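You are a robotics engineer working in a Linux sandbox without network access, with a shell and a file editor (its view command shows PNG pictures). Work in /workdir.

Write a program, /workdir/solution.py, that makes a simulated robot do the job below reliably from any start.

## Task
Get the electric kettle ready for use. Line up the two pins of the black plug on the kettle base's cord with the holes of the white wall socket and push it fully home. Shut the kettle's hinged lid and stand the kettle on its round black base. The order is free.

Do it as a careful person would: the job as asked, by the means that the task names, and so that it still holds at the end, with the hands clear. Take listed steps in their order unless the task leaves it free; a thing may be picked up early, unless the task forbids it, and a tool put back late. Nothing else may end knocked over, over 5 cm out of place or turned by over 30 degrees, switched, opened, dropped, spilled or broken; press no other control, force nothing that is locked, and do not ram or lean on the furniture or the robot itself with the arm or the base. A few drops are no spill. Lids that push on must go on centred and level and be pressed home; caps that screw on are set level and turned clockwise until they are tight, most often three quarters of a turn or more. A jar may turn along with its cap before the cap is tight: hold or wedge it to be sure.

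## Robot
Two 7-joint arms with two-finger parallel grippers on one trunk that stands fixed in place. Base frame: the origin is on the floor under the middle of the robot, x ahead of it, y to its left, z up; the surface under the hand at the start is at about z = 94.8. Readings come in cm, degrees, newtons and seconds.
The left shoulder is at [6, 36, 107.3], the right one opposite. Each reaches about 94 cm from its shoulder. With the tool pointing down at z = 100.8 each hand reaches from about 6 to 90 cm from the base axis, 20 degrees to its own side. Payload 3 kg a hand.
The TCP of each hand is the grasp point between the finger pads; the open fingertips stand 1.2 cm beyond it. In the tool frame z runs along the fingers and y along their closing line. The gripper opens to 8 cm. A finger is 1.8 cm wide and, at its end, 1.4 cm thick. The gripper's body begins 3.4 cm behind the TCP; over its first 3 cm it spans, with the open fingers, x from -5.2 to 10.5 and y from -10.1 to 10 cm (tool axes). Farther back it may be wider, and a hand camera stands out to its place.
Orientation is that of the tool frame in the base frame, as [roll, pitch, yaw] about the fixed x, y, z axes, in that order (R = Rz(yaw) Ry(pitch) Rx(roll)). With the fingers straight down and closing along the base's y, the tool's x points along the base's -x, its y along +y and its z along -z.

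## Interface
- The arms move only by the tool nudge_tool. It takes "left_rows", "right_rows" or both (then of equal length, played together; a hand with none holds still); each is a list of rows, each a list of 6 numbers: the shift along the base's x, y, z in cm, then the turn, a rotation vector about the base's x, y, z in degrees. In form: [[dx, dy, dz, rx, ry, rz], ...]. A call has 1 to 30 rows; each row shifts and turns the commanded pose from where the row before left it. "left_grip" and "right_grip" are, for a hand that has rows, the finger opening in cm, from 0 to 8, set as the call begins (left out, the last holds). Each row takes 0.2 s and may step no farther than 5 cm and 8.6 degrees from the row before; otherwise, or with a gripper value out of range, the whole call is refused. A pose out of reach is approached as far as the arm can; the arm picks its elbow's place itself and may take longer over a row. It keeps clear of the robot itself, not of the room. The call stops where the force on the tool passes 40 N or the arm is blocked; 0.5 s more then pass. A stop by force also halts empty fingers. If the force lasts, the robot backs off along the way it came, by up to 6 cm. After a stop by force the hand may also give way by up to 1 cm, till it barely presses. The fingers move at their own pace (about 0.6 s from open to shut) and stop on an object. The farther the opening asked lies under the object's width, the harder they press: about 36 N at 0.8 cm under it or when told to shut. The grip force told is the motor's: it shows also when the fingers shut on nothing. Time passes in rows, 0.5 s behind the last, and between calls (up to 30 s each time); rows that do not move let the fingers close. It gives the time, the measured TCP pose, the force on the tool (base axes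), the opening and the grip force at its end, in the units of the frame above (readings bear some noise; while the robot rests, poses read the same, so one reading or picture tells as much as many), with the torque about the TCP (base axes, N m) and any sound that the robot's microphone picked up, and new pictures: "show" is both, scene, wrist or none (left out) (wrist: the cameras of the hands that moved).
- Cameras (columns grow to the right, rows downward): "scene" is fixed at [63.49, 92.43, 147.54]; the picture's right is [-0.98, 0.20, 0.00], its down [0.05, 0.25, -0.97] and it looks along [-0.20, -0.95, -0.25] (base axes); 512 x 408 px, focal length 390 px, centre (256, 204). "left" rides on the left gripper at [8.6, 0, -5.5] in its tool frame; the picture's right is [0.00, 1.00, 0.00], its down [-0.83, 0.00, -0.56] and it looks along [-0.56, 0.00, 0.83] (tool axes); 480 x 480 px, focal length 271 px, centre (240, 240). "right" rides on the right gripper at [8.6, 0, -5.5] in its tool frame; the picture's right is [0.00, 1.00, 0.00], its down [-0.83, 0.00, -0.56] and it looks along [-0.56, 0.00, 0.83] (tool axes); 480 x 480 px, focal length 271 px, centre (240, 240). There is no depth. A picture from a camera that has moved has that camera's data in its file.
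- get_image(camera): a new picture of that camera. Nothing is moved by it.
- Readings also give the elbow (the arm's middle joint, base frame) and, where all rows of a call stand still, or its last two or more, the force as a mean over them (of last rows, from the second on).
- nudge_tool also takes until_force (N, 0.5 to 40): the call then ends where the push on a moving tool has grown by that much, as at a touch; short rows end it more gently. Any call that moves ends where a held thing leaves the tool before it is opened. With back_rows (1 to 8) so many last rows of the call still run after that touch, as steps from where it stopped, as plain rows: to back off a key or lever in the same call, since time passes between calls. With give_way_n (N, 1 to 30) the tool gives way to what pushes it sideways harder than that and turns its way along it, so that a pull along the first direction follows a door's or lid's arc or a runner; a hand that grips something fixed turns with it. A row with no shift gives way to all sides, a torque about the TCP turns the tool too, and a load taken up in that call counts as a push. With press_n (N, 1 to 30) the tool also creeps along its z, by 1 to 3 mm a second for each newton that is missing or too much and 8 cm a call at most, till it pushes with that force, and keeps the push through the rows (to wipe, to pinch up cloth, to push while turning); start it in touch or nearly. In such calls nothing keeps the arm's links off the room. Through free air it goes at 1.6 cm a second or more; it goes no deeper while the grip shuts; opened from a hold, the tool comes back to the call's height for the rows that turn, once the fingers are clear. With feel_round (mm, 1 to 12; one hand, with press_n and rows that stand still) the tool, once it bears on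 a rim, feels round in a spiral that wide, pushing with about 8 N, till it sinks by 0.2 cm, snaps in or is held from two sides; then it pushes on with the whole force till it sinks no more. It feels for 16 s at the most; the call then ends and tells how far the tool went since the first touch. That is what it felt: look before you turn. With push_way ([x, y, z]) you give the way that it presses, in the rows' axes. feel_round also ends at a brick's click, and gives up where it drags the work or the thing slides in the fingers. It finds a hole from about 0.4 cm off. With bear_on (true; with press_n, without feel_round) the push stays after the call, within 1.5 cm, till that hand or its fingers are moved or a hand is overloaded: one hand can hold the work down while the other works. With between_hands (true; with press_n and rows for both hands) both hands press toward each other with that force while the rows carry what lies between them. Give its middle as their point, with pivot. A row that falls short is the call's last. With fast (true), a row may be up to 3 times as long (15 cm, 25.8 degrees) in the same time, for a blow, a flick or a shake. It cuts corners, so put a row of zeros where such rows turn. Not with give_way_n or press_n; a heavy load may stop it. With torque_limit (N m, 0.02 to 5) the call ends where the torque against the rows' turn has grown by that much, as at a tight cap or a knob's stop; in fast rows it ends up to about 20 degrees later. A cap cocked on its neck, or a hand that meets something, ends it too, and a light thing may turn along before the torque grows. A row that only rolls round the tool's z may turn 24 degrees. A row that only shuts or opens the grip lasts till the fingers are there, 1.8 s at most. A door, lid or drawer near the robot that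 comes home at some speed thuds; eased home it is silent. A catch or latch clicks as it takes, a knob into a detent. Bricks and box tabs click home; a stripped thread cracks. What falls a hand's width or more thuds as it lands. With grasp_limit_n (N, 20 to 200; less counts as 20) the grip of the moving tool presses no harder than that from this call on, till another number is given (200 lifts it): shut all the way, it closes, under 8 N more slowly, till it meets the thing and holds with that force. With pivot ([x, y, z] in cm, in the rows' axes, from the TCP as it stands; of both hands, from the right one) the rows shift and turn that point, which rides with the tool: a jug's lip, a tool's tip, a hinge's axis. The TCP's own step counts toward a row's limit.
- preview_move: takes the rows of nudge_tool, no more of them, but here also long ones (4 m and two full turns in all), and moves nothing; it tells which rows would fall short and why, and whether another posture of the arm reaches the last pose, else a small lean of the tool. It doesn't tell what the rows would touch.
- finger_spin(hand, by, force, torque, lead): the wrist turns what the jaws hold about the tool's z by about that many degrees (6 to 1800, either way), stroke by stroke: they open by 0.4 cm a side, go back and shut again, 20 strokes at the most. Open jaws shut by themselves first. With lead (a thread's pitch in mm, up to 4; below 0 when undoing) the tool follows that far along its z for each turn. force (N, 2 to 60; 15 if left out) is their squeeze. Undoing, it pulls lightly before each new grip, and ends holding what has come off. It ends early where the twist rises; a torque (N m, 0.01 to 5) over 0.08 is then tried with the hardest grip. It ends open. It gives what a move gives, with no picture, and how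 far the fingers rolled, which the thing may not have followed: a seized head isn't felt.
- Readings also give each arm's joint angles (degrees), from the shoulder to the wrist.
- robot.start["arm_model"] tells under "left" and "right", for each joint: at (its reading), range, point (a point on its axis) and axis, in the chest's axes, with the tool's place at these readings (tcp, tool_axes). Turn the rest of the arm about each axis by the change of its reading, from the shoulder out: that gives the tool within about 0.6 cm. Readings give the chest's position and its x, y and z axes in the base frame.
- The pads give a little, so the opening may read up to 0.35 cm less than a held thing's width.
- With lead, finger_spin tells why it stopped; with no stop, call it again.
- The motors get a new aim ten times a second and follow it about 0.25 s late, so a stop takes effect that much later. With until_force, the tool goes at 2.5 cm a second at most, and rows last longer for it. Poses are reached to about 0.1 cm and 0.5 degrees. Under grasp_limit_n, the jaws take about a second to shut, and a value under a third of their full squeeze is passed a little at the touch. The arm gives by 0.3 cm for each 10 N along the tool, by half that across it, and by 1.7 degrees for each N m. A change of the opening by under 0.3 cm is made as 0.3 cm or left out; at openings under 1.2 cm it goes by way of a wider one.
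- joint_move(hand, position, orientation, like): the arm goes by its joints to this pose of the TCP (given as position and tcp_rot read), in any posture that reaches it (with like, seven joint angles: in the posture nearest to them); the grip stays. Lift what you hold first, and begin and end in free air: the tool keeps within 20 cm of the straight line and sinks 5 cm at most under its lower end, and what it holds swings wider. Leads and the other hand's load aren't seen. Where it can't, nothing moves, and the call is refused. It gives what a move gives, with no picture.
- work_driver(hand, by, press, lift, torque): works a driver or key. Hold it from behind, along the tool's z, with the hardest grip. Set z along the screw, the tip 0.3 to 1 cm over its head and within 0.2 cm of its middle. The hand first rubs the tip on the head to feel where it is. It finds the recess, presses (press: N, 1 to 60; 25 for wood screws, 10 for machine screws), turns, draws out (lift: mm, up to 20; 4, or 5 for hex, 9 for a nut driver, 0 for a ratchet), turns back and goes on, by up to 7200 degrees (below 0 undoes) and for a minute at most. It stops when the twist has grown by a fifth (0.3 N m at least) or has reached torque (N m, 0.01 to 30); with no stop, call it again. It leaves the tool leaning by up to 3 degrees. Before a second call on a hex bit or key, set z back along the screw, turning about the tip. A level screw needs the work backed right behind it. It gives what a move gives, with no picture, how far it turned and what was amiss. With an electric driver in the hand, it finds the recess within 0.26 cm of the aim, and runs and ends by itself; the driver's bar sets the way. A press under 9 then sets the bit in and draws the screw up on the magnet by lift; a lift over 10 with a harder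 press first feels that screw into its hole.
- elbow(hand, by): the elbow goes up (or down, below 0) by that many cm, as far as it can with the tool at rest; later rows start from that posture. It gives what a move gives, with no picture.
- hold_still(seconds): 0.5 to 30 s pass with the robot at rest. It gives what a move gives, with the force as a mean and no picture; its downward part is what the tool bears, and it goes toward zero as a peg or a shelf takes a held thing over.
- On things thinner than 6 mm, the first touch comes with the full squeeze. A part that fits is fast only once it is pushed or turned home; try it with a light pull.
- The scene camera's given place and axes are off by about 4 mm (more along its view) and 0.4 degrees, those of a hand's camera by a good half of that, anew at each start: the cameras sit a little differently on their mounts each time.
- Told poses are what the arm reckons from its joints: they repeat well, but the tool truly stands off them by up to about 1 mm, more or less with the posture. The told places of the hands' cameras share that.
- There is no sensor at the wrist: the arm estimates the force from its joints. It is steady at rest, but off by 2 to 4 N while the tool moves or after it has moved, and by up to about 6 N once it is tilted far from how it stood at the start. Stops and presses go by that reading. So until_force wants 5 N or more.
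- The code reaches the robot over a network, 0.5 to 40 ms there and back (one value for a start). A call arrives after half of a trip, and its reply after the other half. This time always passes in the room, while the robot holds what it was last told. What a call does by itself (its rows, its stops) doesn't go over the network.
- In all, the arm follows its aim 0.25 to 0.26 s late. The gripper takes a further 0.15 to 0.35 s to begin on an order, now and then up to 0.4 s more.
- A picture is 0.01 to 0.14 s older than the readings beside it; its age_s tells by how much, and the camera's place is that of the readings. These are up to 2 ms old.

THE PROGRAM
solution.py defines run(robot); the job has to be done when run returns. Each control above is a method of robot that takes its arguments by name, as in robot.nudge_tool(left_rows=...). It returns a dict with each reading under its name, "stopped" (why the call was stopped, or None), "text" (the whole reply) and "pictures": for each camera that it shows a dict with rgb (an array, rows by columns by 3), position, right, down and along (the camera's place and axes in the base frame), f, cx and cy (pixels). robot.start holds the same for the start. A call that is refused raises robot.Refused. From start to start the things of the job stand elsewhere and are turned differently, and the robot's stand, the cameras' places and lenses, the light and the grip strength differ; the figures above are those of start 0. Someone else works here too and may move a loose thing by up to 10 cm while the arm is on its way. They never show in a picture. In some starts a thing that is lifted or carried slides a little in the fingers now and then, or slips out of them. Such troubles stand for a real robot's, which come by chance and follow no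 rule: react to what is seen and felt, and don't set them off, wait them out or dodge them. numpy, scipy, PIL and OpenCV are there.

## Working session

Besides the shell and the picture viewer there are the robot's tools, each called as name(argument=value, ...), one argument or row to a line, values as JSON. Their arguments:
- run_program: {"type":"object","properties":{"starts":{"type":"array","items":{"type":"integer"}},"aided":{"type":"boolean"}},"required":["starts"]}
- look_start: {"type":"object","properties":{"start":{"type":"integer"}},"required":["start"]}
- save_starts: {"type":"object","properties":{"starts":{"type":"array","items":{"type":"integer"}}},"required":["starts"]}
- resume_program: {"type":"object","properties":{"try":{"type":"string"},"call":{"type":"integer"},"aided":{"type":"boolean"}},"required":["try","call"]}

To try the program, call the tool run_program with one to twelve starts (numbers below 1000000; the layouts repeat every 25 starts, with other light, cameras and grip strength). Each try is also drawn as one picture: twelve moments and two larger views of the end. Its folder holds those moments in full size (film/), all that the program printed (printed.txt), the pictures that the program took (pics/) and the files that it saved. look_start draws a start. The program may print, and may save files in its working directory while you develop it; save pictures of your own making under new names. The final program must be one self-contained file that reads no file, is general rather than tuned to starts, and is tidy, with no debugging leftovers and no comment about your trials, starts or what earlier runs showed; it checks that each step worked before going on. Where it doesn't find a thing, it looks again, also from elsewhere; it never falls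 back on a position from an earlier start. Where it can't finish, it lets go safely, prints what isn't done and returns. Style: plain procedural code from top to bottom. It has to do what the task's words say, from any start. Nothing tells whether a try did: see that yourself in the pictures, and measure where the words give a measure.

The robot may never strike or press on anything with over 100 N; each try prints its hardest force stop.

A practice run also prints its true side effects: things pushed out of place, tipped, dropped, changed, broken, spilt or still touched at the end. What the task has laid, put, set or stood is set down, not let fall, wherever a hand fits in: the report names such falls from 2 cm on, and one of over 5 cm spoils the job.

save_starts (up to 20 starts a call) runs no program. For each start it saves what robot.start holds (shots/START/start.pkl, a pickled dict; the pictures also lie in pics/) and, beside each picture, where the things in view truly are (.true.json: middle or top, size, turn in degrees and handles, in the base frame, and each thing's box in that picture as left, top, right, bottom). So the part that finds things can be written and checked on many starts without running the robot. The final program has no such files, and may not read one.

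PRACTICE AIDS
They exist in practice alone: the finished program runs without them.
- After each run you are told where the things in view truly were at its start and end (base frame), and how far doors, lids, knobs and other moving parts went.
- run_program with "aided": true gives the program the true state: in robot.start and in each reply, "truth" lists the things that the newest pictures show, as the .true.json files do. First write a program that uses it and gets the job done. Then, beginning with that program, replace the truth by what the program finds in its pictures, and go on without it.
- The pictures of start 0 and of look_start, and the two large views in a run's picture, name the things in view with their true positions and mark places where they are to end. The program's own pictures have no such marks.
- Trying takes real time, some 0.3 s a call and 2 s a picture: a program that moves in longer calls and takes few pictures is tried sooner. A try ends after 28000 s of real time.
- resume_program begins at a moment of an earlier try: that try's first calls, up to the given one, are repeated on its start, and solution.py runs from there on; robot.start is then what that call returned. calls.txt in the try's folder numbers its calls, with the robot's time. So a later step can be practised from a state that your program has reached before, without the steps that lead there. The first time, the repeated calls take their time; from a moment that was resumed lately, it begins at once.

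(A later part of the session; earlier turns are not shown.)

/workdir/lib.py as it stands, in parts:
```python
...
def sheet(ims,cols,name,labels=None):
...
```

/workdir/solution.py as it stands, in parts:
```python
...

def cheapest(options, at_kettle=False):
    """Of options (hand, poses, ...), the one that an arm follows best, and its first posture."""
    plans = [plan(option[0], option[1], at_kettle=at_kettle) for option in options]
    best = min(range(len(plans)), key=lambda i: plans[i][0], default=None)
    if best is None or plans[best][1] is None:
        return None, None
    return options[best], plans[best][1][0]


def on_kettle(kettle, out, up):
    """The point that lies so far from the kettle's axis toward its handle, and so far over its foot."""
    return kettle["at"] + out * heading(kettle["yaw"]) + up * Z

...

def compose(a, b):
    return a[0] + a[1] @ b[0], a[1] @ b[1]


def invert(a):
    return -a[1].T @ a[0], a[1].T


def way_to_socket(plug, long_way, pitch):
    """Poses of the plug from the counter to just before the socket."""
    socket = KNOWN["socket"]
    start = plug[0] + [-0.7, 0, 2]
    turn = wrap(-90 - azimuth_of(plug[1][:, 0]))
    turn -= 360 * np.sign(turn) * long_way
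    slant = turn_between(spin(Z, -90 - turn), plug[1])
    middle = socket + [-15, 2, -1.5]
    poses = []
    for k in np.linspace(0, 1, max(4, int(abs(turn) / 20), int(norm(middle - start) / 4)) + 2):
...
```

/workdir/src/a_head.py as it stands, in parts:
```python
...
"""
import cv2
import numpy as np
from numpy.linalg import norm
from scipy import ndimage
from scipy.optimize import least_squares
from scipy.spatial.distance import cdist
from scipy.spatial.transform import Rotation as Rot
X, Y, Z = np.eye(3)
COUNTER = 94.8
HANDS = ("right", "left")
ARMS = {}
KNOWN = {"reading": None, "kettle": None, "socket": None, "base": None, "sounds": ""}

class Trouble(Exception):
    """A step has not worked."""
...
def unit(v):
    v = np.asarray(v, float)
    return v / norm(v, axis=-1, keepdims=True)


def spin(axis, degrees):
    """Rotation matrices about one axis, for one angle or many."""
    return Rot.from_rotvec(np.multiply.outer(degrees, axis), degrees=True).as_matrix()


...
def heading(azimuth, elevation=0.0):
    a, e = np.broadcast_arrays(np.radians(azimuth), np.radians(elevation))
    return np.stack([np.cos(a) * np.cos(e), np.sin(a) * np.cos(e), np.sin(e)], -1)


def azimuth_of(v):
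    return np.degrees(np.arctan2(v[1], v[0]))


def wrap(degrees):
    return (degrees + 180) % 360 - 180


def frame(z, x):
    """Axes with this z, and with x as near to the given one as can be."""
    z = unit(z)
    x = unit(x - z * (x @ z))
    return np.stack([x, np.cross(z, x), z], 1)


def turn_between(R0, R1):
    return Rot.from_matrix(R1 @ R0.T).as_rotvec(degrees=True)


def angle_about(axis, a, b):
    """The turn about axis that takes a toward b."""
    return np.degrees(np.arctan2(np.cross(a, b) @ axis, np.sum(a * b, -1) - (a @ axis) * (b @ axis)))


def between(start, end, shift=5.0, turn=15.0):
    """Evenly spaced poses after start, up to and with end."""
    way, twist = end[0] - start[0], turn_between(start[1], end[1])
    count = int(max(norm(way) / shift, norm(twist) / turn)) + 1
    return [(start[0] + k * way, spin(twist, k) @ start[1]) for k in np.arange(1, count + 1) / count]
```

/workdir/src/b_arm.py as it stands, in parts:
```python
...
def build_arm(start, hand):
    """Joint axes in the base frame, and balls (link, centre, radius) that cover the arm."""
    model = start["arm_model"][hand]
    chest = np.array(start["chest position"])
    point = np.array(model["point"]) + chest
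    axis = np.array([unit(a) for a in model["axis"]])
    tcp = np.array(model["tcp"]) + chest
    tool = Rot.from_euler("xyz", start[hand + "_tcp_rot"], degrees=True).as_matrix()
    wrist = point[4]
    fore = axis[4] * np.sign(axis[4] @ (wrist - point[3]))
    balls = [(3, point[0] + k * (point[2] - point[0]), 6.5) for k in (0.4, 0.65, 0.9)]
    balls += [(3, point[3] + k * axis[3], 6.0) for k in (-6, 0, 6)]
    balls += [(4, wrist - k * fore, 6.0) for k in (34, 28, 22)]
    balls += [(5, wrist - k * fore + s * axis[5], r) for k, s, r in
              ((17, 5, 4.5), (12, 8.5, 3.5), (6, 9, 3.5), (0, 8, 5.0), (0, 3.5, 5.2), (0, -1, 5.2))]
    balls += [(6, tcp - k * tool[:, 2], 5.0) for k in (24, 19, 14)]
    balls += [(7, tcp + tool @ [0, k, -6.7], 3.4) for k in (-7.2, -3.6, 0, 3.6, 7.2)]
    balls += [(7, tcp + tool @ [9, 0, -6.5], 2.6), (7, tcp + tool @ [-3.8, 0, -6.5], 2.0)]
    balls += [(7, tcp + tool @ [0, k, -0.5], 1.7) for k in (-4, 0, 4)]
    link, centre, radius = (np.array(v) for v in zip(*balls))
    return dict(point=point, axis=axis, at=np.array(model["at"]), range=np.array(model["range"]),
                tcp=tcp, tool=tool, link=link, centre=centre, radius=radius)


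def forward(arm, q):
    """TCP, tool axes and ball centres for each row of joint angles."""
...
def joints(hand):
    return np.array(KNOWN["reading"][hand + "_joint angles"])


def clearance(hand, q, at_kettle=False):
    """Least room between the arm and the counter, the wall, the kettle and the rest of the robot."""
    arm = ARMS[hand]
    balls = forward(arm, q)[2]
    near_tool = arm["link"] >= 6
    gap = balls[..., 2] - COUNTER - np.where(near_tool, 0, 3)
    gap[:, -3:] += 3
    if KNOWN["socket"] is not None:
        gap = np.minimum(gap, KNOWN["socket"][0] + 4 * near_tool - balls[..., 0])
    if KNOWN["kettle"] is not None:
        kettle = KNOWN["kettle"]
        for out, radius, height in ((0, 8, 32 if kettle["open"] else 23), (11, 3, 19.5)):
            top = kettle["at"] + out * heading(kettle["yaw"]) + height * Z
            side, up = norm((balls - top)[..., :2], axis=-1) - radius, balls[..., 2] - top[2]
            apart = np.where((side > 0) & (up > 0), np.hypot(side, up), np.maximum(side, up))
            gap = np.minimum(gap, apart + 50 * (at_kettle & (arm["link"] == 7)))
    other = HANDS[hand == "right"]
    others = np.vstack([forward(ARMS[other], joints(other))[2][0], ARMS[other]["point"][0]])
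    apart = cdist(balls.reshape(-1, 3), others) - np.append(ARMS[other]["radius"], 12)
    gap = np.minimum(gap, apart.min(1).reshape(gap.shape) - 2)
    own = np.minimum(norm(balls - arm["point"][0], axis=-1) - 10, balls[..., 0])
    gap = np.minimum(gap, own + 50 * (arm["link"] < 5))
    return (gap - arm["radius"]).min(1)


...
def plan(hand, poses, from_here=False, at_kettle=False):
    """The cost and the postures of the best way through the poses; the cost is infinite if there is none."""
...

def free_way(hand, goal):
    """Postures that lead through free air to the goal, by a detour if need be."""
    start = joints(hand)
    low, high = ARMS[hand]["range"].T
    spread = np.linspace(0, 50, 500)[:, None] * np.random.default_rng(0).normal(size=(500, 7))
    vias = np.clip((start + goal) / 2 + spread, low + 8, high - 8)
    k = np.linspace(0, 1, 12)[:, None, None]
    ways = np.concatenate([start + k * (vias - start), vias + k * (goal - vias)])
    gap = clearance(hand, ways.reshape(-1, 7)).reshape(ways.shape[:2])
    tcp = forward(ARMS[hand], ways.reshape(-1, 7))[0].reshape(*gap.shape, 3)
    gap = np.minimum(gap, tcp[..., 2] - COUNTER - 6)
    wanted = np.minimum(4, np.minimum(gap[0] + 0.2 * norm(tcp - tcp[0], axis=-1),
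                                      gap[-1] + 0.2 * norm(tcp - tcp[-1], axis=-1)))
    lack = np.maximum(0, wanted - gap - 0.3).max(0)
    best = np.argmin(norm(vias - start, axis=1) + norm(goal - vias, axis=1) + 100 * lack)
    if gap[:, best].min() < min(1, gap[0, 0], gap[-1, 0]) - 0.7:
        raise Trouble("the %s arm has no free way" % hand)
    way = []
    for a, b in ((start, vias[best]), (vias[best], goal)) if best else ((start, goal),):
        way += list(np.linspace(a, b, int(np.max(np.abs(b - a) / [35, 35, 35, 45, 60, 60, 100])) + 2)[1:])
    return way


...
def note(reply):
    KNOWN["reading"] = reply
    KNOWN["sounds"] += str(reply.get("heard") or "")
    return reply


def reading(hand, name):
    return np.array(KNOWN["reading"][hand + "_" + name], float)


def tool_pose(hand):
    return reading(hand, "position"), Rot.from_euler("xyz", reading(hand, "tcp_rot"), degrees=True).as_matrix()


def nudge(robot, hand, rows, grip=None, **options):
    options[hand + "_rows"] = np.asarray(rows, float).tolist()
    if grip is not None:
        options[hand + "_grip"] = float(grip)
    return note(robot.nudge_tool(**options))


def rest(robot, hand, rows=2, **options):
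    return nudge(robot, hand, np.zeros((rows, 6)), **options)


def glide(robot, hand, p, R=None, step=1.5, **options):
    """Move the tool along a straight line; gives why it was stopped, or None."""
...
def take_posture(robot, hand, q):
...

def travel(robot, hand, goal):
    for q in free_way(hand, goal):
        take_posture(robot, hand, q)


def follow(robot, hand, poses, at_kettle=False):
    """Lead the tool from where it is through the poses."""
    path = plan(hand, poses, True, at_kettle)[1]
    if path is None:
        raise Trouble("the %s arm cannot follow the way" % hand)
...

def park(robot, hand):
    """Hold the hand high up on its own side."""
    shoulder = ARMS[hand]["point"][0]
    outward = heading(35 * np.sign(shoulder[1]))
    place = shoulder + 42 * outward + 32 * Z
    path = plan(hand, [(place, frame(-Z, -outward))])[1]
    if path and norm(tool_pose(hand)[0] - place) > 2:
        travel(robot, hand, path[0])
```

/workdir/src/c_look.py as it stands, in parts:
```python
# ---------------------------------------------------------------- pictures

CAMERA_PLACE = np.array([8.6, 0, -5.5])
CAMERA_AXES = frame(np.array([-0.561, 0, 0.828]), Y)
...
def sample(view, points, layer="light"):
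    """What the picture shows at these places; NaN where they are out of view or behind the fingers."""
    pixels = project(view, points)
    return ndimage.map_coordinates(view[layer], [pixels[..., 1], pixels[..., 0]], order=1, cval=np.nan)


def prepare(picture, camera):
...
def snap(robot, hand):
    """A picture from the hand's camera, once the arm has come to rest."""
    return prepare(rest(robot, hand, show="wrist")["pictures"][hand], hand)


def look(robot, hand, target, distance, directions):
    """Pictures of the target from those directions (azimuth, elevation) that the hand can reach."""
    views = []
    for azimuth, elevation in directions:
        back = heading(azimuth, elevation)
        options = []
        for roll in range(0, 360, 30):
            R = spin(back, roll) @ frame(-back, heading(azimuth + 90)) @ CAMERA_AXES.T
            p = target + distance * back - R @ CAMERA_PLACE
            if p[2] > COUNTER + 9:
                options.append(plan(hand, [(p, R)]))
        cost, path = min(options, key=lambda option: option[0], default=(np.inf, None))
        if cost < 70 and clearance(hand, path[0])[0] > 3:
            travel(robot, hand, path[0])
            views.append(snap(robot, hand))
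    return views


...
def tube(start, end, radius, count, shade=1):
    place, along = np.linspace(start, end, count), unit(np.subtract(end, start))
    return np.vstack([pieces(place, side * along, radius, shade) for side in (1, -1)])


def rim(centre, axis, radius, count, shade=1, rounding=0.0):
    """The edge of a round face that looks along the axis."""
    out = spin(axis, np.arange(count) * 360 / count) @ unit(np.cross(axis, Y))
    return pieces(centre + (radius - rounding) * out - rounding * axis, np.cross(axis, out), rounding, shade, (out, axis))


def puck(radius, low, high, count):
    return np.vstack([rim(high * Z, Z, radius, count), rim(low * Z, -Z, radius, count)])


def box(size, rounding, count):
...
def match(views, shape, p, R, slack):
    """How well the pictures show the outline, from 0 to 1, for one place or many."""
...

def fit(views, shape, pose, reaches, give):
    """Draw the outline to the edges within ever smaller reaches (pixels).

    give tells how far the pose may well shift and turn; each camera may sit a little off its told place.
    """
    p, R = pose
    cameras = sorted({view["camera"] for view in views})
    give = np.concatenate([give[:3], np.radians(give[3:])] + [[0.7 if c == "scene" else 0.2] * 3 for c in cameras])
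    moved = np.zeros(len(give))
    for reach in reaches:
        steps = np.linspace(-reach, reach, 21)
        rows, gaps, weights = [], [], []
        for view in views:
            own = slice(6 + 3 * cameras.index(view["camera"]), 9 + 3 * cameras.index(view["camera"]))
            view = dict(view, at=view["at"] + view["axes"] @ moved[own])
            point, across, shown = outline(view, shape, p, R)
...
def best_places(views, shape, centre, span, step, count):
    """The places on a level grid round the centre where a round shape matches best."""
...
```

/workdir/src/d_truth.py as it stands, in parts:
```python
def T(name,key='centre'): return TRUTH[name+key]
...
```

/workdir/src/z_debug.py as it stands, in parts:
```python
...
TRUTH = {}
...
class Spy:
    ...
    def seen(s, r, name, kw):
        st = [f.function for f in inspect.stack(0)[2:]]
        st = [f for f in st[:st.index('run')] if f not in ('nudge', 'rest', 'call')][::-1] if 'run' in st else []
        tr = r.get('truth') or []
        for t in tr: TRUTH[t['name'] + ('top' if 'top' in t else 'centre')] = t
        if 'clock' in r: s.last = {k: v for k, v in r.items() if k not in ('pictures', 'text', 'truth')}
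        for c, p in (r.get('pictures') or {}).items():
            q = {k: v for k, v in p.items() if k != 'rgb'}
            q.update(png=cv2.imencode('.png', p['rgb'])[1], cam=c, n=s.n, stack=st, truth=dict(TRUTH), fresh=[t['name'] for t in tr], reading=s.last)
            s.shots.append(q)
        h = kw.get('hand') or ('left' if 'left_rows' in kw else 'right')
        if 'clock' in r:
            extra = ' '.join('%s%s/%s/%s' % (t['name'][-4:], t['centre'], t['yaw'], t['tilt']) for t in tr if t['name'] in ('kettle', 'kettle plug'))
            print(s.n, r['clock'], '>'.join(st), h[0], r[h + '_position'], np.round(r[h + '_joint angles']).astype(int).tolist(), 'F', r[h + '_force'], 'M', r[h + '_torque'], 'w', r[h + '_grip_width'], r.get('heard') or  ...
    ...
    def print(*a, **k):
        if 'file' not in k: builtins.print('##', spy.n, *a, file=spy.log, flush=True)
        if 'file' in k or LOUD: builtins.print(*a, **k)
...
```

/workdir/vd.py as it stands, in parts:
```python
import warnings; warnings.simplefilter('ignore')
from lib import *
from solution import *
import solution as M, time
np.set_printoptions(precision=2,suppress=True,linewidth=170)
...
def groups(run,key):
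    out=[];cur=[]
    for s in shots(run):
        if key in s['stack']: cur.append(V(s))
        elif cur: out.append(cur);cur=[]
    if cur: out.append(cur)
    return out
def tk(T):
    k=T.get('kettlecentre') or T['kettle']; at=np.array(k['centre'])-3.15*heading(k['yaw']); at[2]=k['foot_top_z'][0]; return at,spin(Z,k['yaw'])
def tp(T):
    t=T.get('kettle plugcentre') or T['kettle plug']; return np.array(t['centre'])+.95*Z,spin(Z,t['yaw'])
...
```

View /workdir/v/a.png

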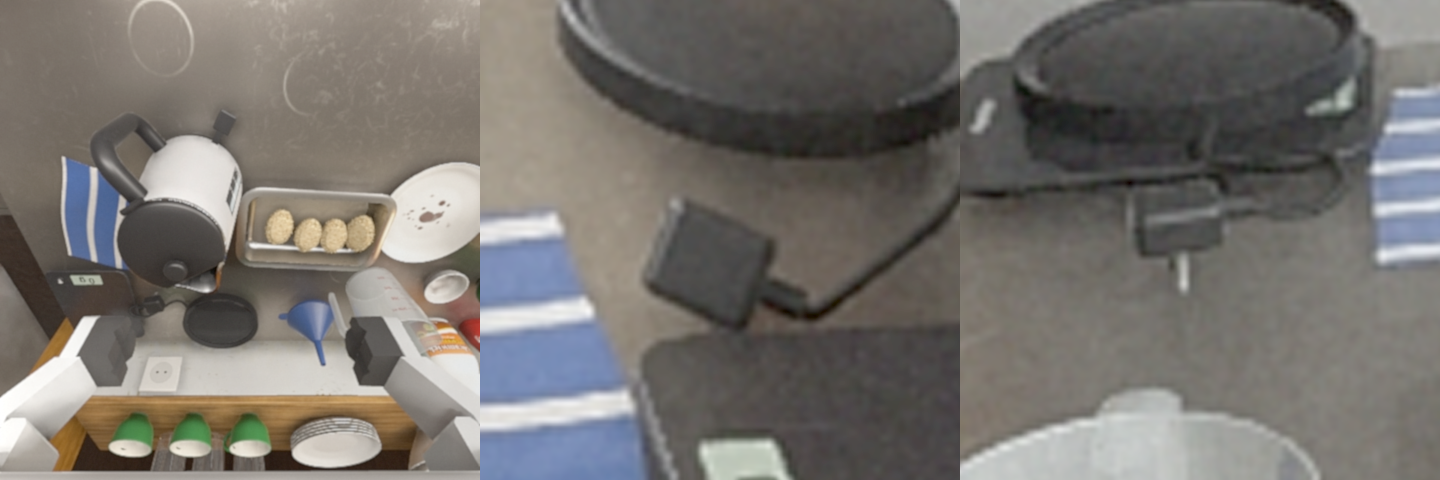

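```bash
cd /workdir && mkdir -p old && cp -r src old/src1 && python3 - <<'E'
s=open('src/a_head.py').read()
s=s.replace('from scipy.optimize import least_squares\n','')
s=s.replace('import cv2\n','import warnings\n\nimport cv2\n')
s=s.replace('''KNOWN = {"reading": None, "kettle": None, "socket": None, "base": None, "sounds": ""}''','''KNOWN = {}''')
s=s.replace('''def between(start''','''def compose(a, b):
    return a[0] + a[1] @ b[0], a[1] @ b[1]


def invert(a):
    return -a[1].T @ a[0], a[1].T


def shifted(pose, by):
    return pose[0] + by, pose[1]


def tilt_of(R):
    return np.degrees(np.arccos(min(1, R[2, 2])))


def between(start''')
s=s.rstrip('\n')+'''


def through(stations):
    """Closely spaced poses from the first station to the last."""
    return stations[:1] + [pose for a, b in zip(stations, stations[1:]) for pose in between(a, b)]


'''
open('src/a_head.py','w').write(s)

s=open('src/b_arm.py').read()
s=s.replace('''    if KNOWN["kettle"] is not None:
        kettle = KNOWN["kettle"]
        for out, radius, height in ((0, 8, 32 if kettle["open"] else 23), (11, 3, 19.5)):
            top = kettle["at"] + out * heading(kettle["yaw"]) + height * Z
            side, up = norm((balls - top)[..., :2], axis=-1) - radius, balls[..., 2] - top[2]
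            apart = np.where((side > 0) & (up > 0), np.hypot(side, up), np.maximum(side, up))
            gap = np.minimum(gap, apart + 50 * (at_kettle & (arm["link"] == 7)))
    other = HANDS[hand == "right"]
    others = np.vstack([forward(ARMS[other], joints(other))[2][0], ARMS[other]["point"][0]])
    apart = cdist(balls.reshape(-1, 3), others) - np.append(ARMS[other]["radius"], 12)
''','''    if not at_kettle:
        for out, radius, height in ((0, 8, 32 if KNOWN["lid open"] else 23), (11, 3, 19.5)):
            top = KNOWN["kettle"][0] + KNOWN["kettle"][1] @ [out, 0, height]
            side, up = norm((balls - top)[..., :2], axis=-1) - radius, balls[..., 2] - top[2]
            gap = np.minimum(gap, np.where((side > 0) & (up > 0), np.hypot(side, up), np.maximum(side, up)))
    other = ARMS[other_hand(hand)]
    others = np.vstack([forward(other, other["aside"])[2][0], other["point"][0]])
    apart = cdist(balls.reshape(-1, 3), others) - np.append(other["radius"], 12)
''')
s=s.replace('''                tcp=tcp, tool=tool, link=link''','''                aside=np.array(start[hand + "_joint angles"]), tcp=tcp, tool=tool, link=link''')
s=s.replace('''def clearance(hand''','''def other_hand(hand):
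    return HANDS[hand == "right"]


def clearance(hand''')
s=s.replace('''def free_way(hand''','''def cheapest(options, at_kettle=False):
    """Of options (hand, poses, added cost), the one that an arm follows best: hand, poses, first posture, cost."""
    best = None, None, None, np.inf
    for hand, poses, added in options:
        if added < best[3]:
            cost, path = plan(hand, poses, at_kettle=at_kettle)
            if cost + added < best[3]:
                best = hand, poses, path[0], cost + added
    return best


def free_way(hand''')
s=s.replace('''    KNOWN["sounds"] += str(reply.get("heard") or "")
''','''    KNOWN["sounds"] += str(reply.get("heard") or "")
    if KNOWN["held"] and reading(KNOWN["hand"], "grip_width") < 1.5:
        thing, KNOWN["held"] = KNOWN["held"], None
        raise Trouble("the %s has slipped out of the fingers" % thing)
''')
s=s.replace('''def travel(robot, hand, goal):
    for q in free_way(hand, goal):
        take_posture(robot, hand, q)
''','''def travel(robot, hand, goal):
    """Take the arm through free air to a posture, after putting the other one aside."""
    if KNOWN["hand"] == other_hand(hand):
        travel(robot, KNOWN["hand"], ARMS[KNOWN["hand"]]["aside"])
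    KNOWN["hand"] = hand
    if np.abs(goal - joints(hand)).max() > 0.1:
        for q in free_way(hand, goal):
            take_posture(robot, hand, q)
''')
i=s.index('def park(')
s=s[:i]+'''def put_aside(robot, hand):
    """Hold the hand high up on its own side."""
    shoulder = ARMS[hand]["point"][0]
    outward = heading(35 * np.sign(shoulder[1]))
    ARMS[hand]["aside"] = plan(hand, [(shoulder + 42 * outward + 32 * Z, frame(-Z, -outward))])[1][0]
    travel(robot, hand, ARMS[hand]["aside"])


def reach(robot, hand, pose):
    """Ease the open fingers up to a thing."""
    glide(robot, hand, *pose, step=0.5, until_force=9)
    if norm(tool_pose(hand)[0] - pose[0]) > 0.6:
        raise Trouble("something is in the fingers' way")


def take(robot, hand, thing, width):
    rest(robot, hand, 1, grip=0)
    if abs(reading(hand, "grip_width") - width) > 0.35:
        raise Trouble("the %s is not between the fingers" % thing)
    KNOWN["held"] = thing


def release(robot, hand, opening):
    KNOWN["held"] = None
    rest(robot, hand, 1, grip=opening)


def back_off(robot):
    """Set down whatever is held, let go of it and lift the hand clear."""
    hand = KNOWN["hand"]
    thing, KNOWN["held"] = KNOWN["held"], None
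    p, R = tool_pose(hand)
    if thing == "kettle":
        glide(robot, hand, np.array([p[0], p[1], COUNTER + 17]), step=0.4, until_force=12)
    release(robot, hand, min(8, max(4.8, reading(hand, "grip_width") + 1.2)))
    if p[2] < COUNTER + 30:
        glide(robot, hand, tool_pose(hand)[0] - 7 * R[:, 2] + 2 * Z, step=0.5, until_force=20)


'''
open('src/b_arm.py','w').write(s)

s=open('src/c_look.py').read()
a=s.index('def look(');b=s.index('# ------------------------------------',a)
s=s[:a]+'''def look(robot, hand, target, distance, directions, count=9):
    """Pictures of the target from the first directions (azimuth, elevation) that the hand can reach."""
    views = []
    for azimuth, elevation in directions:
        back = heading(azimuth, elevation)
        rolls = spin(back, np.arange(0, 360, 30)) @ frame(-back, heading(azimuth + 90)) @ CAMERA_AXES.T
        poses = [(target + distance * back - R @ CAMERA_PLACE, R) for R in rolls]
        posture, cost = cheapest([(hand, [pose], 0) for pose in poses if pose[0][2] > COUNTER + 9])[2:]
        if len(views) < count and cost < 70 and clearance(hand, posture)[0] > 3:
            travel(robot, hand, posture)
            views.append(snap(robot, hand))
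    return views


'''+s[b:]
s=s.replace('''def fit(views, shape, pose, reaches, give):
    """Draw the outline to the edges within ever smaller reaches (pixels).

    give tells how far the pose may well shift and turn; each camera may sit a little off its told place.
    """''','''def fit(views, shape, pose, reaches, give, loose=0.2):
    """Draw the outline to the edges within ever smaller reaches (pixels); gives the pose and the mended views.

    give tells how far the pose may well shift and turn, loose how far a camera may sit off its told place.
    """''')
s=s.replace('[[0.7 if c == "scene" else 0.2] * 3 for c in cameras]','[[0.7 if c == "scene" else loose] * 3 for c in cameras]')
open('src/c_look.py','w').write(s)
E
cat > src/c2_shapes.py <<'E'
KETTLE_BODY = np.vstack([rim(19.6 * Z, -Z, 5.8, 28), rim(19.6 * Z, Z, 5.8, 14), rim(1.1 * Z, -Z, 7.95, 28, -1),
                         tube(3 * Z, 17 * Z, np.linspace(7.9, 6.3, 7), 7, 0)])
KETTLE_HANDLE = np.vstack([tube([7.5, 0, 17.9], [10.3, 0, 17.9], 1.15, 4), tube([12.3, 0, 15], [12.7, 0, 7], 1.05, 7),
                           tube([10.3, 0, 4.3], [8.6, 0, 3.7], 1.1, 2)])
KETTLE = np.vstack([KETTLE_BODY, KETTLE_HANDLE])
OPEN_LID = np.vstack([rim(np.array([5.3, 0, 25.9]), side * heading(0, 8), 5.85, 24) for side in (1, -1)])
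BASE = puck(8.95, -1.7, 0.6, 48)
HOLES = np.vstack([rim(y * Y, side * X, 0.28, 10) for y in (-0.95, 0.95) for side in (1, -1)])
PLUG_LUMP = puck(2.0, -1.1, 1.1, 16)
PLUG_BODY = box((3.54, 3.92, 2.3), 0.5, 7)
PLUG_STUB = tube([0, -2.3, 0.1], [0, -3.2, 0.1], 0.55, 5)
PLUG_PINS = np.vstack([tube([x, 0, -1.6], [x, 0, -2.9], 0.21, 4, 0) for x in (-0.95, 0.95)])
PLUG = np.vstack([PLUG_BODY, PLUG_STUB])


# ---------------------------------------------------------------- finding things

def first_of(found):
    return max(found, key=lambda entry: entry[0])


def kettle_in(views, centre, span):
    """How well the kettle matches at its likeliest pose near the centre, that pose, and the mended views."""
    found, turns = [], spin(Z, np.arange(0, 360, 4))
    for p in best_places(views, KETTLE_BODY, centre, span, 1.0, 4):
        (p, upright), seen = fit(views, KETTLE_BODY, (p, np.eye(3)), (10, 6, 3), [3, 3, 0.5, 2, 2, 0.01])
        R = upright @ turns[np.argmax([match(seen, KETTLE_HANDLE, p, upright @ R, 0.6) for R in turns])]
        pose, seen = fit(views, KETTLE, (p, R), (4, 3, 2, 2), [3, 3, 0.3, 1, 1, 20])
        found.append((match(seen, KETTLE, *pose, 0.35), pose, seen))
    return first_of(found)


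def base_in(views, centre, span):
    found = []
    for up in (0, 1.8):
        for p in best_places(views, BASE, np.append(centre[:2], COUNTER + 1.7 + up), span, 0.7, 4):
            pose, seen = fit(views, BASE, (p, np.eye(3)), (6, 4, 3, 2), [3, 3, 1, 1, 1, 0.01])
            found.append((match(seen, BASE, *pose, 0.3), pose[0]))
    return first_of(found)


def socket_in(views):
    """The likeliest place of two small dark holes side by side in a bright face."""
    grid = np.moveaxis(np.mgrid[82:108:0.4, -55:15:0.19, COUNTER + 3:COUNTER + 20:0.25], 0, -1)
    ring = cv2.circle(np.zeros((11, 11), np.uint8), (5, 5), 5, 1)
    score = 0
    for view in views:
        light = np.nan_to_num(view["light"]) + 1
        low, high = cv2.erode(light, ring), cv2.dilate(light, ring)
        spots = cv2.dilate(np.clip(2 * low - high - light, 0, 50), np.ones((4, 4)))
        spot = np.nan_to_num(sample(dict(view, light=spots), grid))
        score = score + np.sqrt(np.minimum(spot[:, 10:], spot[:, :-10]))
    p = grid[np.unravel_index(score.argmax(), score.shape)] + 0.95 * Y
    pose, seen = fit(views, HOLES, (p, np.eye(3)), (4, 3, 2), [1, 1, 1, 0.01, 0.01, 0.01])
    return match(seen, HOLES, *pose, 0.25), pose[0]


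def plug_in_views(views, centre, span):
    """Fit the plug's body from many first guesses; then see on which faces its cord and its pins are."""
    found = []
    for p in best_places(views, PLUG_LUMP, np.append(centre[:2], COUNTER + 2.7), span, 0.6, 5):
        for yaw in range(0, 180, 45):
            for lean in (0 * X, X, -X, Y, -Y):
                guess = p, spin(Z, yaw) @ spin(lean, 50)
                pose, seen = fit(views, PLUG_BODY, guess, (9, 6, 4, 3, 2), [2, 2, 2, 30, 30, 30])
                found.append((match(seen, PLUG_BODY, *pose, 0.15), pose))
    p, R = first_of(found)[1]
    found = []
    for turned in R @ np.concatenate([spin(Z, np.arange(0, 360, 90)) @ spin(X, flip) for flip in (0, 180)]):
        pose, seen = fit(views, PLUG, (p, turned), (4, 3, 2), [1, 1, 1, 10, 10, 10])
        body, stub, pins = (match(seen, part, *pose, 0.15) for part in (PLUG_BODY, PLUG_STUB, PLUG_PINS))
        sunk = max(0, COUNTER - 0.5 - pose[0][2] + 3.1 * pose[1][2, 2])
        found.append((body + stub + 0.3 * pins + 0.1 * pose[1][2, 2] - sunk, body, pose))
    return first_of(found)[1:]


def spot_kettle(views):
    KNOWN["kettle"] = kettle_in(views, np.array([55, 0, COUNTER]), (40, 50))[1]


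def find_kettle(robot):
    """Look at the kettle from several sides; note its pose and whether its lid stands open."""
    for turn in (0, 20, -20):
        at, views = KNOWN["kettle"][0], []
        for hand in (other_hand(KNOWN["hand"]), KNOWN["hand"])[::-1]:
            side = np.sign(ARMS[hand]["point"][0][1])
            directions = [(side * azimuth + turn, 50) for azimuth in (95, 30, 150, 120, 170)]
            views += look(robot, hand, at + 14 * Z, 38, directions, 2)
        if len(views) > 1:
            score, pose, seen = kettle_in(views, at, (18, 18))
            if score > 0.45 and min(match([view], KETTLE, *pose, 0.35) for view in seen) > 0.25:
                KNOWN["kettle"], KNOWN["lid open"] = pose, match(seen, OPEN_LID, *pose, 0.4) > 0.3
                return pose
        views = views[-1:] + look(robot, "right", np.array([50, -5, COUNTER + 10]), 50, [(200, 75), (260, 65)])
        spot_kettle(views + [prepare(rest(robot, "right", show="scene")["pictures"]["scene"], "scene")])
    raise Trouble("the kettle is not to be seen")


def survey(robot):
    """Search the back of the counter for the socket and the base; gives the views."""
    for y in (-16, -34, 2):
        middle = np.array([82, y, COUNTER + 3])
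        views = look(robot, "right", middle, 40, [(160, 42), (185, 55), (215, 42), (190, 82)])
        if len(views) > 1:
            (holes, socket), (disc, base) = socket_in(views), base_in(views, middle, (22, 32))
            if holes > 0.4 and disc > 0.5:
                KNOWN["socket"], KNOWN["base"] = socket, base
                return views
    raise Trouble("the socket and the base are not to be seen")


def find_base(robot):
    for distance in (27, 38, 45):
        views = look(robot, "right", KNOWN["base"], distance, [(165, 45), (225, 50), (195, 75)])
        if len(views) > 1:
            score, base = base_in(views, KNOWN["base"], (distance - 14, distance - 14))
            if score > 0.5:
                KNOWN["base"] = base
                return base
    raise Trouble("the base is not to be seen")


def spot_plug(views):
    return best_places(views, PLUG_LUMP, np.append(KNOWN["base"][:2], COUNTER + 2.7), (30, 30), 0.6, 3)


def find_plug(robot):
    for place in spot_plug(survey(robot)):
        views = look(robot, "right", place, 19, [(190, 88), (130, 50), (185, 42), (245, 50)])
        if len(views) > 1:
            score, pose = plug_in_views(views, place, (5, 5))
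            if score > 0.45:
                return pose
    raise Trouble("the plug is not to be seen")


def refit(view, shape, pose, slack):
    """A thing's pose from one close view, given about where it is, and how well it matches."""
    pixels = view["f"] / norm(pose[0] + pose[1] @ shape[:, :3].mean(0) - view["at"])
    reaches = np.geomspace(5 * slack * pixels, 2, 7)
    pose = fit([view], shape, pose, reaches, [0.3, 0.3, 0.3, 4, 4, 4], 0.001)[0]
    return match([view], shape, *pose, slack), pose


def check_kettle(robot, hand):
    score, pose = refit(snap(robot, hand), KETTLE, KNOWN["kettle"], 0.3)
    print("check_kettle", score, pose[0] + 15 * pose[1][:, 2] - on_kettle(0, 15))
    if score < 0.3 or norm(pose[0] + 15 * pose[1][:, 2] - on_kettle(0, 15)) > 1.2:
        raise Trouble("the kettle has been moved")


def check_plug(robot, hand, plug):
    score, pose = refit(snap(robot, hand), PLUG_BODY, plug, 0.12)
    print("check_plug", score, pose[0] - plug[0])
    if score < 0.3 or norm(pose[0] - plug[0]) > 0.9:
        raise Trouble("the plug has been moved")


def plug_before_socket(robot, hand, held):
    """The plug's pose in the tool's frame and the socket's place, both from the same picture."""
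    view, tool = snap(robot, hand), tool_pose(hand)
    socket = fit([view], HOLES, (KNOWN["socket"], np.eye(3)), (14, 10, 6, 4, 2, 2), [1, 1, 1, 0.01, 0.01, 0.01], 0.001)[0]
    score, plug = refit(view, PLUG_BODY, compose(tool, held), 0.12)
    print("plug_before_socket", score, match([view], HOLES, *socket, 0.15), socket[0] - KNOWN["socket"])
    if score < 0.4 or match([view], HOLES, *socket, 0.15) < 0.7:
        raise Trouble("the plug and the holes are not both to be seen")
    return compose(invert(tool), plug), socket[0]


def kettle_in_hand(robot, hand, held):
    """The kettle's pose in the tool's frame."""
    view, tool = snap(robot, hand), tool_pose(hand)
    score, kettle = refit(view, KETTLE, compose(tool, held), 0.3)
    print("kettle_in_hand", score, kettle[0] - compose(tool, held)[0], tilt_of(kettle[1]))
    return held


E
cat > src/e_job.py <<'E'
# ---------------------------------------------------------------- the lid

def on_kettle(out, up):
    """The point that lies so far from the kettle's axis toward its handle, and so far over its foot."""
    return KNOWN["kettle"][0] + KNOWN["kettle"][1] @ [out, 0, up]


def come_to_kettle(robot, options, opening):
    """Bring a hand to the first pose of the best option, and make sure that the kettle is still there."""
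    hand, poses, posture, _ = cheapest(options, at_kettle=True)
    if hand is None:
        raise Trouble("the kettle is out of reach")
    travel(robot, hand, posture)
    check_kettle(robot, hand)
    rest(robot, hand, 1, grip=opening)
    return hand, poses


def touch_lid(robot, spots, force):
    """Lead the shut fingertips, pointing down, through spots (out, up) on the kettle."""
    yaw = azimuth_of(KNOWN["kettle"][1][:, 0])
    options = [(hand, [(on_kettle(*spot), frame(-Z, heading(yaw + roll))) for spot in spots], abs(roll) / 30)
               for roll in (0, 90, -90) for hand in HANDS]
    hand, poses = come_to_kettle(robot, options, 0)
    for pose in poses[1:]:
        if glide(robot, hand, *pose, step=0.5, until_force=force):
            break
    p = tool_pose(hand)[0]
    glide(robot, hand, np.append(p[:2], poses[0][0][2]))
    rest(robot, hand, 1, grip=8)


def shut_lid(robot):
    """Tip the lid over; unless its catch is heard, press on its knob."""
    KNOWN["sounds"] = ""
    find_kettle(robot)
    if KNOWN["lid open"]:
        touch_lid(robot, [(11, 37), (11, 30.5), (6.5, 30.5), (0, 29.5)], 12)
        find_kettle(robot)
    if KNOWN["lid open"]:
        raise Trouble("the lid is still open")
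    if "click" not in KNOWN["sounds"]:
        touch_lid(robot, [(-1.3, 34), (-1.3, 26), (-1.3, 23)], 10)


# ---------------------------------------------------------------- the plug

SEATED = frame(-X, -Y)


def plug_grasp(lean):
    """The tool's pose in the plug's frame: pads on its sides, the hand leaning away from the cord."""
    return (0.3 + 0.012 * lean) * Z, spin(X, -lean) @ frame(-Z, Y)


def over(grasp):
    return shifted(grasp, [-0.8, 0, 3.2])


def way_to_socket(plug, turn, pitch):
    """Poses of the plug from the counter to just before the socket."""
    socket = KNOWN["socket"]
    start, middle = plug[0] + [-0.7, 0, 2.5], socket + [-15, 2, -1.5]
    slant = turn_between(spin(Z, -90 - turn), plug[1])
    poses = []
    for k in np.linspace(0, 1, max(4, int(abs(turn) / 20), int(norm(middle - start) / 4)) + 2):
        R = spin(Y, -pitch * k) @ spin(Z, turn * k) @ spin(slant, 1 - k) @ spin(Z, -90 - turn)
        poses.append((start + k * (middle - start), R))
    return poses + between(poses[-1], (socket - 5 * X, SEATED), turn=9)


def plugging_options(plug):
    options = []
    short = wrap(-90 - azimuth_of(plug[1][:, 0]))
    for lean in (10, 12, 9, 11, 8, 16, 22, 30, 5, 2):
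        for turn in (short, short + 360):
            if -80 < turn < 300 and abs(plug[1][2, 0]) < 0.4:
                grasp = plug_grasp(lean)
                way = [plug] + way_to_socket(plug, turn, 25 + lean) + [(KNOWN["socket"] - 0.8 * X, SEATED)]
                poses = [compose(pose, grasp) for pose in way]
                options.append(("right", [over(poses[0])] + poses, abs(lean - 12)))
    return options


def righting_options(plug):
    """Ways to pinch the plug from above and set it down on its pins, clear of the wall."""
    p, R = plug
    across = int(abs(R[2, 0]) > 0.4 and abs(R[2, 1]) < 0.5)
    axis = unit(R[:, across] * [1, 1, 0])
    turn = np.clip(angle_about(axis, R[:, 2], Z) + (0 if across else 8), -90, 90)
    place = np.array([min(p[0], KNOWN["socket"][0] - 20, 75), p[1], COUNTER + 3.3])
    options = []
    for share in (0.5, 0.3, 0.7, 0.1, 0.9):
        for side in (1, -1):
            tool = spin(axis, -share * turn) @ frame(-Z, side * np.cross(axis, Z))
            grasp = p - (1.9 if across else 0.5) * tool[:, 2], tool
            held = compose(invert(plug), grasp)
            upright = spin(axis, turn) @ R
            way = through([plug, shifted(plug, 3 * Z), (place + 2 * Z, upright), (place, upright)])
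            options.append(("right", [over(grasp)] + [compose(pose, held) for pose in way], 0))
    return options


def pick_plug(robot, plug, poses, posture):
    width = 3.55 if abs(poses[1][1][:, 1] @ plug[1][:, 0]) > 0.7 else 3.95
    travel(robot, "right", posture)
    check_plug(robot, "right", plug)
    rest(robot, "right", 1, grip=width + 1.3)
    reach(robot, "right", shifted(poses[1], 2.4 * Z))
    reach(robot, "right", poses[1])
    take(robot, "right", "plug", width)


def insert_plug(robot, held):
    """Line the pins up with the holes by sight and push till the plug snaps home."""
    hand = "right"
    for gap in (4.2, 3.6):
        held, socket = plug_before_socket(robot, hand, held)
        glide(robot, hand, *compose((socket - gap * X, SEATED), invert(held)), step=0.5)
    snap(robot, hand)
    KNOWN["sounds"] = ""
    before = tool_pose(hand)[0]
    glide(robot, hand, before + 2 * X, step=0.2, until_force=10)
    print("went", tool_pose(hand)[0] - before, reading(hand, "force"))
    snap(robot, hand)
    if tool_pose(hand)[0][0] - before[0] < 1.3:
        print("FEEL", rest(robot, hand, 5, press_n=15, feel_round=4, push_way=X.tolist())["text"][:300])
    for _ in range(14):
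        nudge(robot, hand, [[0.12, 0, 0, 0, 0, 0]] * 2 + [[0] * 6] * 2)
        if "snap" in KNOWN["sounds"] or reading(hand, "force")[0] < -31:
            break
    print("pushed", KNOWN["sounds"], tool_pose(hand)[0] - before, reading(hand, "force"))
    nudge(robot, hand, [[-0.25, 0, 0, 0, 0, 0]] * 2)


def plug_in(robot):
    hand = "right"
    rest(robot, hand, 1, grip=8)
    plug = find_plug(robot)
    _, poses, posture, _ = cheapest(plugging_options(plug))
    if poses is None:
        _, poses, posture, _ = cheapest(righting_options(plug))
        if poses is None:
            raise Trouble("the plug is out of reach")
        pick_plug(robot, plug, poses, posture)
        follow(robot, hand, poses[2:-1])
        glide(robot, hand, *poses[-1], step=0.3, until_force=8)
        raise Trouble("the plug had to be set down anew")
    print("lean", np.degrees(np.arccos(-poses[1][1][:, 2] @ plug[1][:, 2])), len(poses))
    pick_plug(robot, plug, poses, posture)
    follow(robot, hand, poses[2:-1])
    insert_plug(robot, compose(invert(poses[1]), plug))
    release(robot, hand, 8)
    glide(robot, hand, tool_pose(hand)[0] - 6 * X + Z)
    snap(robot, hand)
    if "snap" not in KNOWN["sounds"]:
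        print("NO SNAP")


# ---------------------------------------------------------------- the kettle

BRACED = np.array([8.1, 0, 17.1]), frame(-X - Z, X - Z)
PINCHED = np.array([9.0, 0, 18.0]), frame(-Z, X)


def standing(x, y, z, yaw):
    return np.array([x, y, z]), spin(Z, yaw)


def carrying_options():
    """Ways to carry the kettle, low down, along the counter's front and then straight in to the base."""
    kettle, base, lane = KNOWN["kettle"], KNOWN["base"], KNOWN["socket"][1]
    (x, y, z), yaw = kettle[0], azimuth_of(kettle[1][:, 0])
    low, high = COUNTER + 2, base[2] + 1.9
    options = []
    for lane_yaw in (-70, -100):
        stations = [kettle, standing(x, y, z + 2, yaw)]
        if x < base[0] - 26 and abs(y - lane) > 3:
            stations.append(standing(x if abs(y - lane) < 12 else 34, lane, low, lane_yaw))
        for back, height, turned in ((26, low, -120), (21, high, -130), (4, high, -170)):
            if x < base[0] - back - 2:
                stations.append(standing(base[0] - back, lane, height, turned))
        stations += [standing(base[0], base[1], high, -170), standing(*base, -170)]
        poses = [compose(pose, BRACED) for pose in through(stations)]
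        options.append(("right", [shifted(poses[0], 2 * Z - 8 * poses[0][1][:, 2])] + poses, 0))
    return options


def turn_kettle(robot):
    """Slide the kettle round on the counter till its handle faces the right arm."""
    kettle = KNOWN["kettle"]
    (x, y, z), yaw = kettle[0], azimuth_of(kettle[1][:, 0])
    options = []
    for end in (-75, 285):
        stations = [standing(np.clip(x, 29, 33), np.clip(y, -5, 12), z + 0.2, a) for a in np.linspace(yaw, end, 4)]
        poses = [compose(pose, PINCHED) for pose in through([kettle] + stations)]
        options += [(hand, [shifted(poses[0], 10 * Z)] + poses, 0) for hand in HANDS]
    hand, poses = come_to_kettle(robot, options, 6)
    reach(robot, hand, poses[1])
    take(robot, hand, "kettle", 2.4)
    try:
        follow(robot, hand, poses[2:], at_kettle=True)
        glide(robot, hand, tool_pose(hand)[0] - 0.2 * Z)
    finally:
        KNOWN["kettle"] = compose(tool_pose(hand), invert(PINCHED))
    release(robot, hand, 8)
    glide(robot, hand, tool_pose(hand)[0] + 10 * Z)


def kettle_seated(robot):
    views = look(robot, "right", KNOWN["base"] + 8 * Z, 34, [(165, 30), (200, 55), (235, 32)])
    score, pose, seen = kettle_in(views, KNOWN["base"], (12, 12))
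    print("seated", score, pose[0] - KNOWN["base"], tilt_of(pose[1]), match(seen, OPEN_LID, *pose, 0.4))
    KNOWN["kettle"] = pose
    return score > 0.45 and norm(pose[0] - KNOWN["base"]) < 0.9 and tilt_of(pose[1]) < 1.8


def stand_kettle(robot):
    find_base(robot)
    find_kettle(robot)
    if cheapest(carrying_options(), at_kettle=True)[0] is None:
        turn_kettle(robot)
        find_kettle(robot)
    hand, poses = come_to_kettle(robot, carrying_options(), 6)
    reach(robot, hand, poses[1])
    take(robot, hand, "kettle", 2.4)
    held = invert(BRACED)
    try:
        kettle_in_hand(robot, hand, held)
        glide(robot, hand, *poses[2], step=0.5)
        held = kettle_in_hand(robot, hand, held)
        follow(robot, hand, poses[3:-1], at_kettle=True)
        held = kettle_in_hand(robot, hand, held)
        glide(robot, hand, *poses[-1], step=0.3, until_force=18)
    finally:
        KNOWN["kettle"] = compose(tool_pose(hand), held)
    release(robot, hand, 8)
    p, R = tool_pose(hand)
    glide(robot, hand, p - 9 * R[:, 2])
    if not kettle_seated(robot):
        raise Trouble("the kettle does not sit on its base")


# ---------------------------------------------------------------- the job

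def attempt(robot, step, tries):
    """Do a step, starting over after any trouble; gives the last trouble if it never worked."""
    for _ in range(tries):
        try:
            step(robot)
            return None
        except (Trouble, robot.Refused) as trouble:
            reason = str(trouble)
            print("TROUBLE", step.__name__, reason)
        try:
            back_off(robot)
        except robot.Refused:
            pass
    return reason


def run(robot):
    warnings.filterwarnings("ignore", "Gimbal lock")
    KNOWN.update({"reading": robot.start, "sounds": "", "hand": None, "held": None, "socket": None, "lid open": True})
    for hand in HANDS:
        ARMS[hand] = build_arm(robot.start, hand)
    spot_kettle([prepare(picture, camera) for camera, picture in robot.start["pictures"].items()])
    for hand in HANDS:
        put_aside(robot, hand)
    for step, aim in ((shut_lid, "shutting the lid"), (plug_in, "plugging in"), (stand_kettle, "standing the kettle on its base")):
        reason = attempt(robot, step, 4)
        if reason:
            print("Not done: %s (%s)." % (aim, reason))
E
cat > src/y_check.py <<'E'


# ---- dev: compare with the truth
HELP = True
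def _T(name,key='centre'): return TRUTH.get(name+key)
def _tk():
    k=_T('kettle'); at=np.array(k['centre'])-3.15*heading(k['yaw']); at[2]=k['foot_top_z'][0]; return at,spin(Z,k['yaw'])
def _tp():
    t=_T('kettle plug'); return np.array(t['centre'])+.95*Z,spin(Z,t['yaw'])
def _wrap(name,after):
    f=globals()[name]
    def g(*a,**k):
        r=f(*a,**k)
        if TRUTH:
            x=after(r,*a)
            if x is not None and HELP: print('HELPED',name); return x
        return r
    globals()[name]=g
def _e(p,t): return np.round(p[0]-t[0],1),np.round(turn_between(t[1],p[1])@t[1])
def _fk(r,*a): print('E kettle',*_e(r,_tk()),'LID WRONG' if KNOWN['lid open']!=(_T('kettle lid')['now']>10) else '')
def _sp(r,*a):
    d=norm(r-_tp()[0],axis=1); print('E spot',d.round())
    if d[0]>3: return [_tp()[0]]
def _pl(r,*a): print('E plug %.2f'%r[0],*_e(r[1],_tp()),_T('kettle plug')['tilt'])
def _ba(r,*a):
    t=np.array(_T('kettle base','top')['top']); print('E base %.2f'%r[0],(r[1]-t).round(1))
    if norm(r[1]-t)>1 or r[0]<.5: return 1,t
def _so(r,*a):
    t=np.array(_T('wall socket')['centre'])-1.1*X; print('E socket %.2f'%r[0],(r[1]-t).round(1))
    if norm(r[1]-t)>1 or r[0]<.4: return 1,t
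def _pb(r,*a):
    p=compose(tool_pose('right'),r[0]); t=np.array(_T('wall socket')['centre'])-1.1*X
    print('E inhand',(p[0]-.95*p[1][:,2]-_T('kettle plug')['centre']-(r[1]-t)).round(2),turn_between(SEATED,p[1]).round(1),_T('kettle plug')['tilt'])
for n,f in dict(find_kettle=_fk,spot_plug=_sp,plug_in_views=_pl,base_in=_ba,socket_in=_so,plug_before_socket=_pb).items(): _wrap(n,f)
E
cat > build.sh <<'E'
cat src/a_head.py src/b_arm.py src/c_look.py src/c2_shapes.py src/e_job.py src/y_check.py src/z_debug.py > solution.py
E
rm src/d_truth.py; sed -i "s/not in ('nudge', 'rest', 'call')/not in ('nudge', 'rest', 'call', 'g', 'attempt')/" src/z_debug.py
sh build.sh; cat > t4.py <<'E'
from vd import *
for run in ('009_start1','009_start2','009_start13','009_start24'):
    vs=groups(run,'survey')[0]; T=vs[-1]['truth']; t0=time.time()
    S=np.array(T['wall socketcentre']['centre'])-1.1*X
    sc,p=socket_in(vs); print(run,'socket %.2f'%sc,p-S,time.time()-t0); KNOWN['socket']=p
    vs=groups(run,'find_plug')[0]; t=tp(T); t0=time.time(); sc,pose=plug_in_views(vs,t[0]+[1,1,0],(5,5)); print(' plug %.2f'%sc,*M._e(pose,t),time.time()-t0)
    v=groups(run,'plug_again')[0][0]; sc,q=refit(v,PLUG_BODY,pose,.12); print(' again %.2f'%sc,*M._e(q,pose))
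    for g in groups(run,'plug_in_hand'):
      for v in g:
        so=fit([v], HOLES, (KNOWN["socket"], np.eye(3)), (14, 10, 6, 4, 2, 2), [1, 1, 1, 0.01, 0.01, 0.01], 0.001)[0]
        t=(np.array(v['truth']['kettle plugcentre']['centre'])-.95*X,SEATED); sc,q=refit(v,PLUG_BODY,t,.12)
        print(' hand %.2f'%sc,q[0]-t[0],turn_between(t[1],q[1]),'holes',so[0]-S,match([v],HOLES,*so,.15))
    for g in groups(run,'kettle_again'):
        v=g[0]; t=tk(v['truth']); sc,q=refit(v,KETTLE,t,.3); print(' kettle %.2f'%sc,*M._e(q,t),end='')
    print()
E
python3 t4.py
```

```text
009_start1 socket 1.00 [-0.24 -0.18 -0.1 ] 0.8327412605285645
 plug 0.57 [-0.3 -0.1  0. ] [ 5.  1. -0.] 1.849825143814087
 again 0.73 [-0.1  0.1  0.1] [ 3. -1. -0.]
 hand 0.43 [-0.09  0.25 -0.36] [-2.02 -3.81 -1.21] holes [-0.26  0.17 -0.01] 0.9998834609985352
 hand 0.50 [-0.16  0.17 -0.38] [-1.36 -4.32 -0.37] holes [-0.27  0.15 -0.04] 0.9998770713806152
 kettle 0.59 [-0.6 -0.6 -0.2] [ 1.  3. -1.] kettle 0.55 [-0.3 -0.2 -0.1] [0. 0. 1.] kettle 0.65 [-0.3  0.4 -0.1] [-1.  0.  2.] kettle 0.69 [-0.1  0.4 -0.2] [-0. -1. -1.] kettle 0.70 [ 0.3 -0.2 -0.3] [-1. -2. -2.]
009_start2 socket 0.83 [ 0.33 -0.16 -0.01] 0.6065940856933594
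 plug 0.63 [ 0.  -0.2  0.1] [ 7. -1.  0.] 1.121366262435913
 again 0.34 [0.1 0.  0.2] [-5.  2. -3.]
 hand 0.57 [-0.45 -0.11  0.09] [ 3.84 -5.19 -0.55] holes [-0.33 -0.2   0.06] 0.999960994720459
 hand 0.31 [-0.21 -0.36 -0.02] [ 0.79  3.   -0.4 ] holes [-0.32 -0.2   0.09] 0.9999334335327148
 kettle 0.65 [ 0.3 -0.2  0.1] [0. 2. 1.] kettle 0.70 [ 0.2 -0.2  0.1] [-0.  2.  0.] kettle 0.63 [-0.3  0.2 -0.1] [ 0. -2. -0.] kettle 0.75 [ 0.2  0.1 -0.1] [-0. -2. -1.]
009_start13 socket 0.95 [-0.29 -0.07 -0.01] 0.572925329208374
 plug 0.65 [-0.1  0.   0.1] [-2.  1. -0.] 1.30446195602417
 again 0.56 [ 0.3  0.2 -0.4] [ 0. -1.  0.]
 hand 0.75 [ 0.02 -0.09 -0.08] [ 0.38  2.27 -0.53] holes [ 0.16 -0.11 -0.13] 0.9998979568481445
 hand 0.75 [ 0.02 -0.08  0.  ] [ 0.73  2.29 -0.55] holes [ 0.19 -0.11 -0.16] 0.9998668670654297
 kettle 0.63 [-0.5  0.1 -0.3] [-0.  2.  0.] kettle 0.53 [-0.5  0.2 -0.4] [ 0. -2. -0.] kettle 0.82 [0.4 0.1 0.5] [0. 5. 0.]
009_start24 socket 1.00 [-0.38 -0.01 -0.05] 0.5645828247070312
 plug 0.52 [ 0.1  0.4 -0.3] [1. 3. 2.] 1.0029935836791992
 again 0.66 [-0.3 -0.3  0.1] [-2. -2. -2.]
 kettle 0.69 [ 0.1 -0.6 -0.2] [-0.  2. -1.] kettle 0.72 [-0.3  0.   0.4] [0. 1. 0.] kettle 0.73 [-0.2 -0.2 -0.2] [ 0.  2. -0.] kettle 0.64 [ 0.1  0.5 -0.2] [0. 0. 0.] kettle 0.00 [0. 0. 0.] [0. 0. 0.]
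```

```bash
cd /workdir && cat > t5.py <<'E'
from vd import *
ims=[]
for run in ('009_start1','009_start2','009_start13'):
    v=groups(run,'plug_in_hand')[0][1]
    t=(np.array(v['truth']['kettle plugcentre']['centre'])-.95*X,SEATED); sc,q=refit(v,PLUG_BODY,t,.12)
    ims.append(over(v,np.vstack([PLUG,PLUG_PINS]),q,3.6,560,mask=True))
sheet(ims,3,'v/a.png')
E
python3 t5.py
```

```text
(no output)
```

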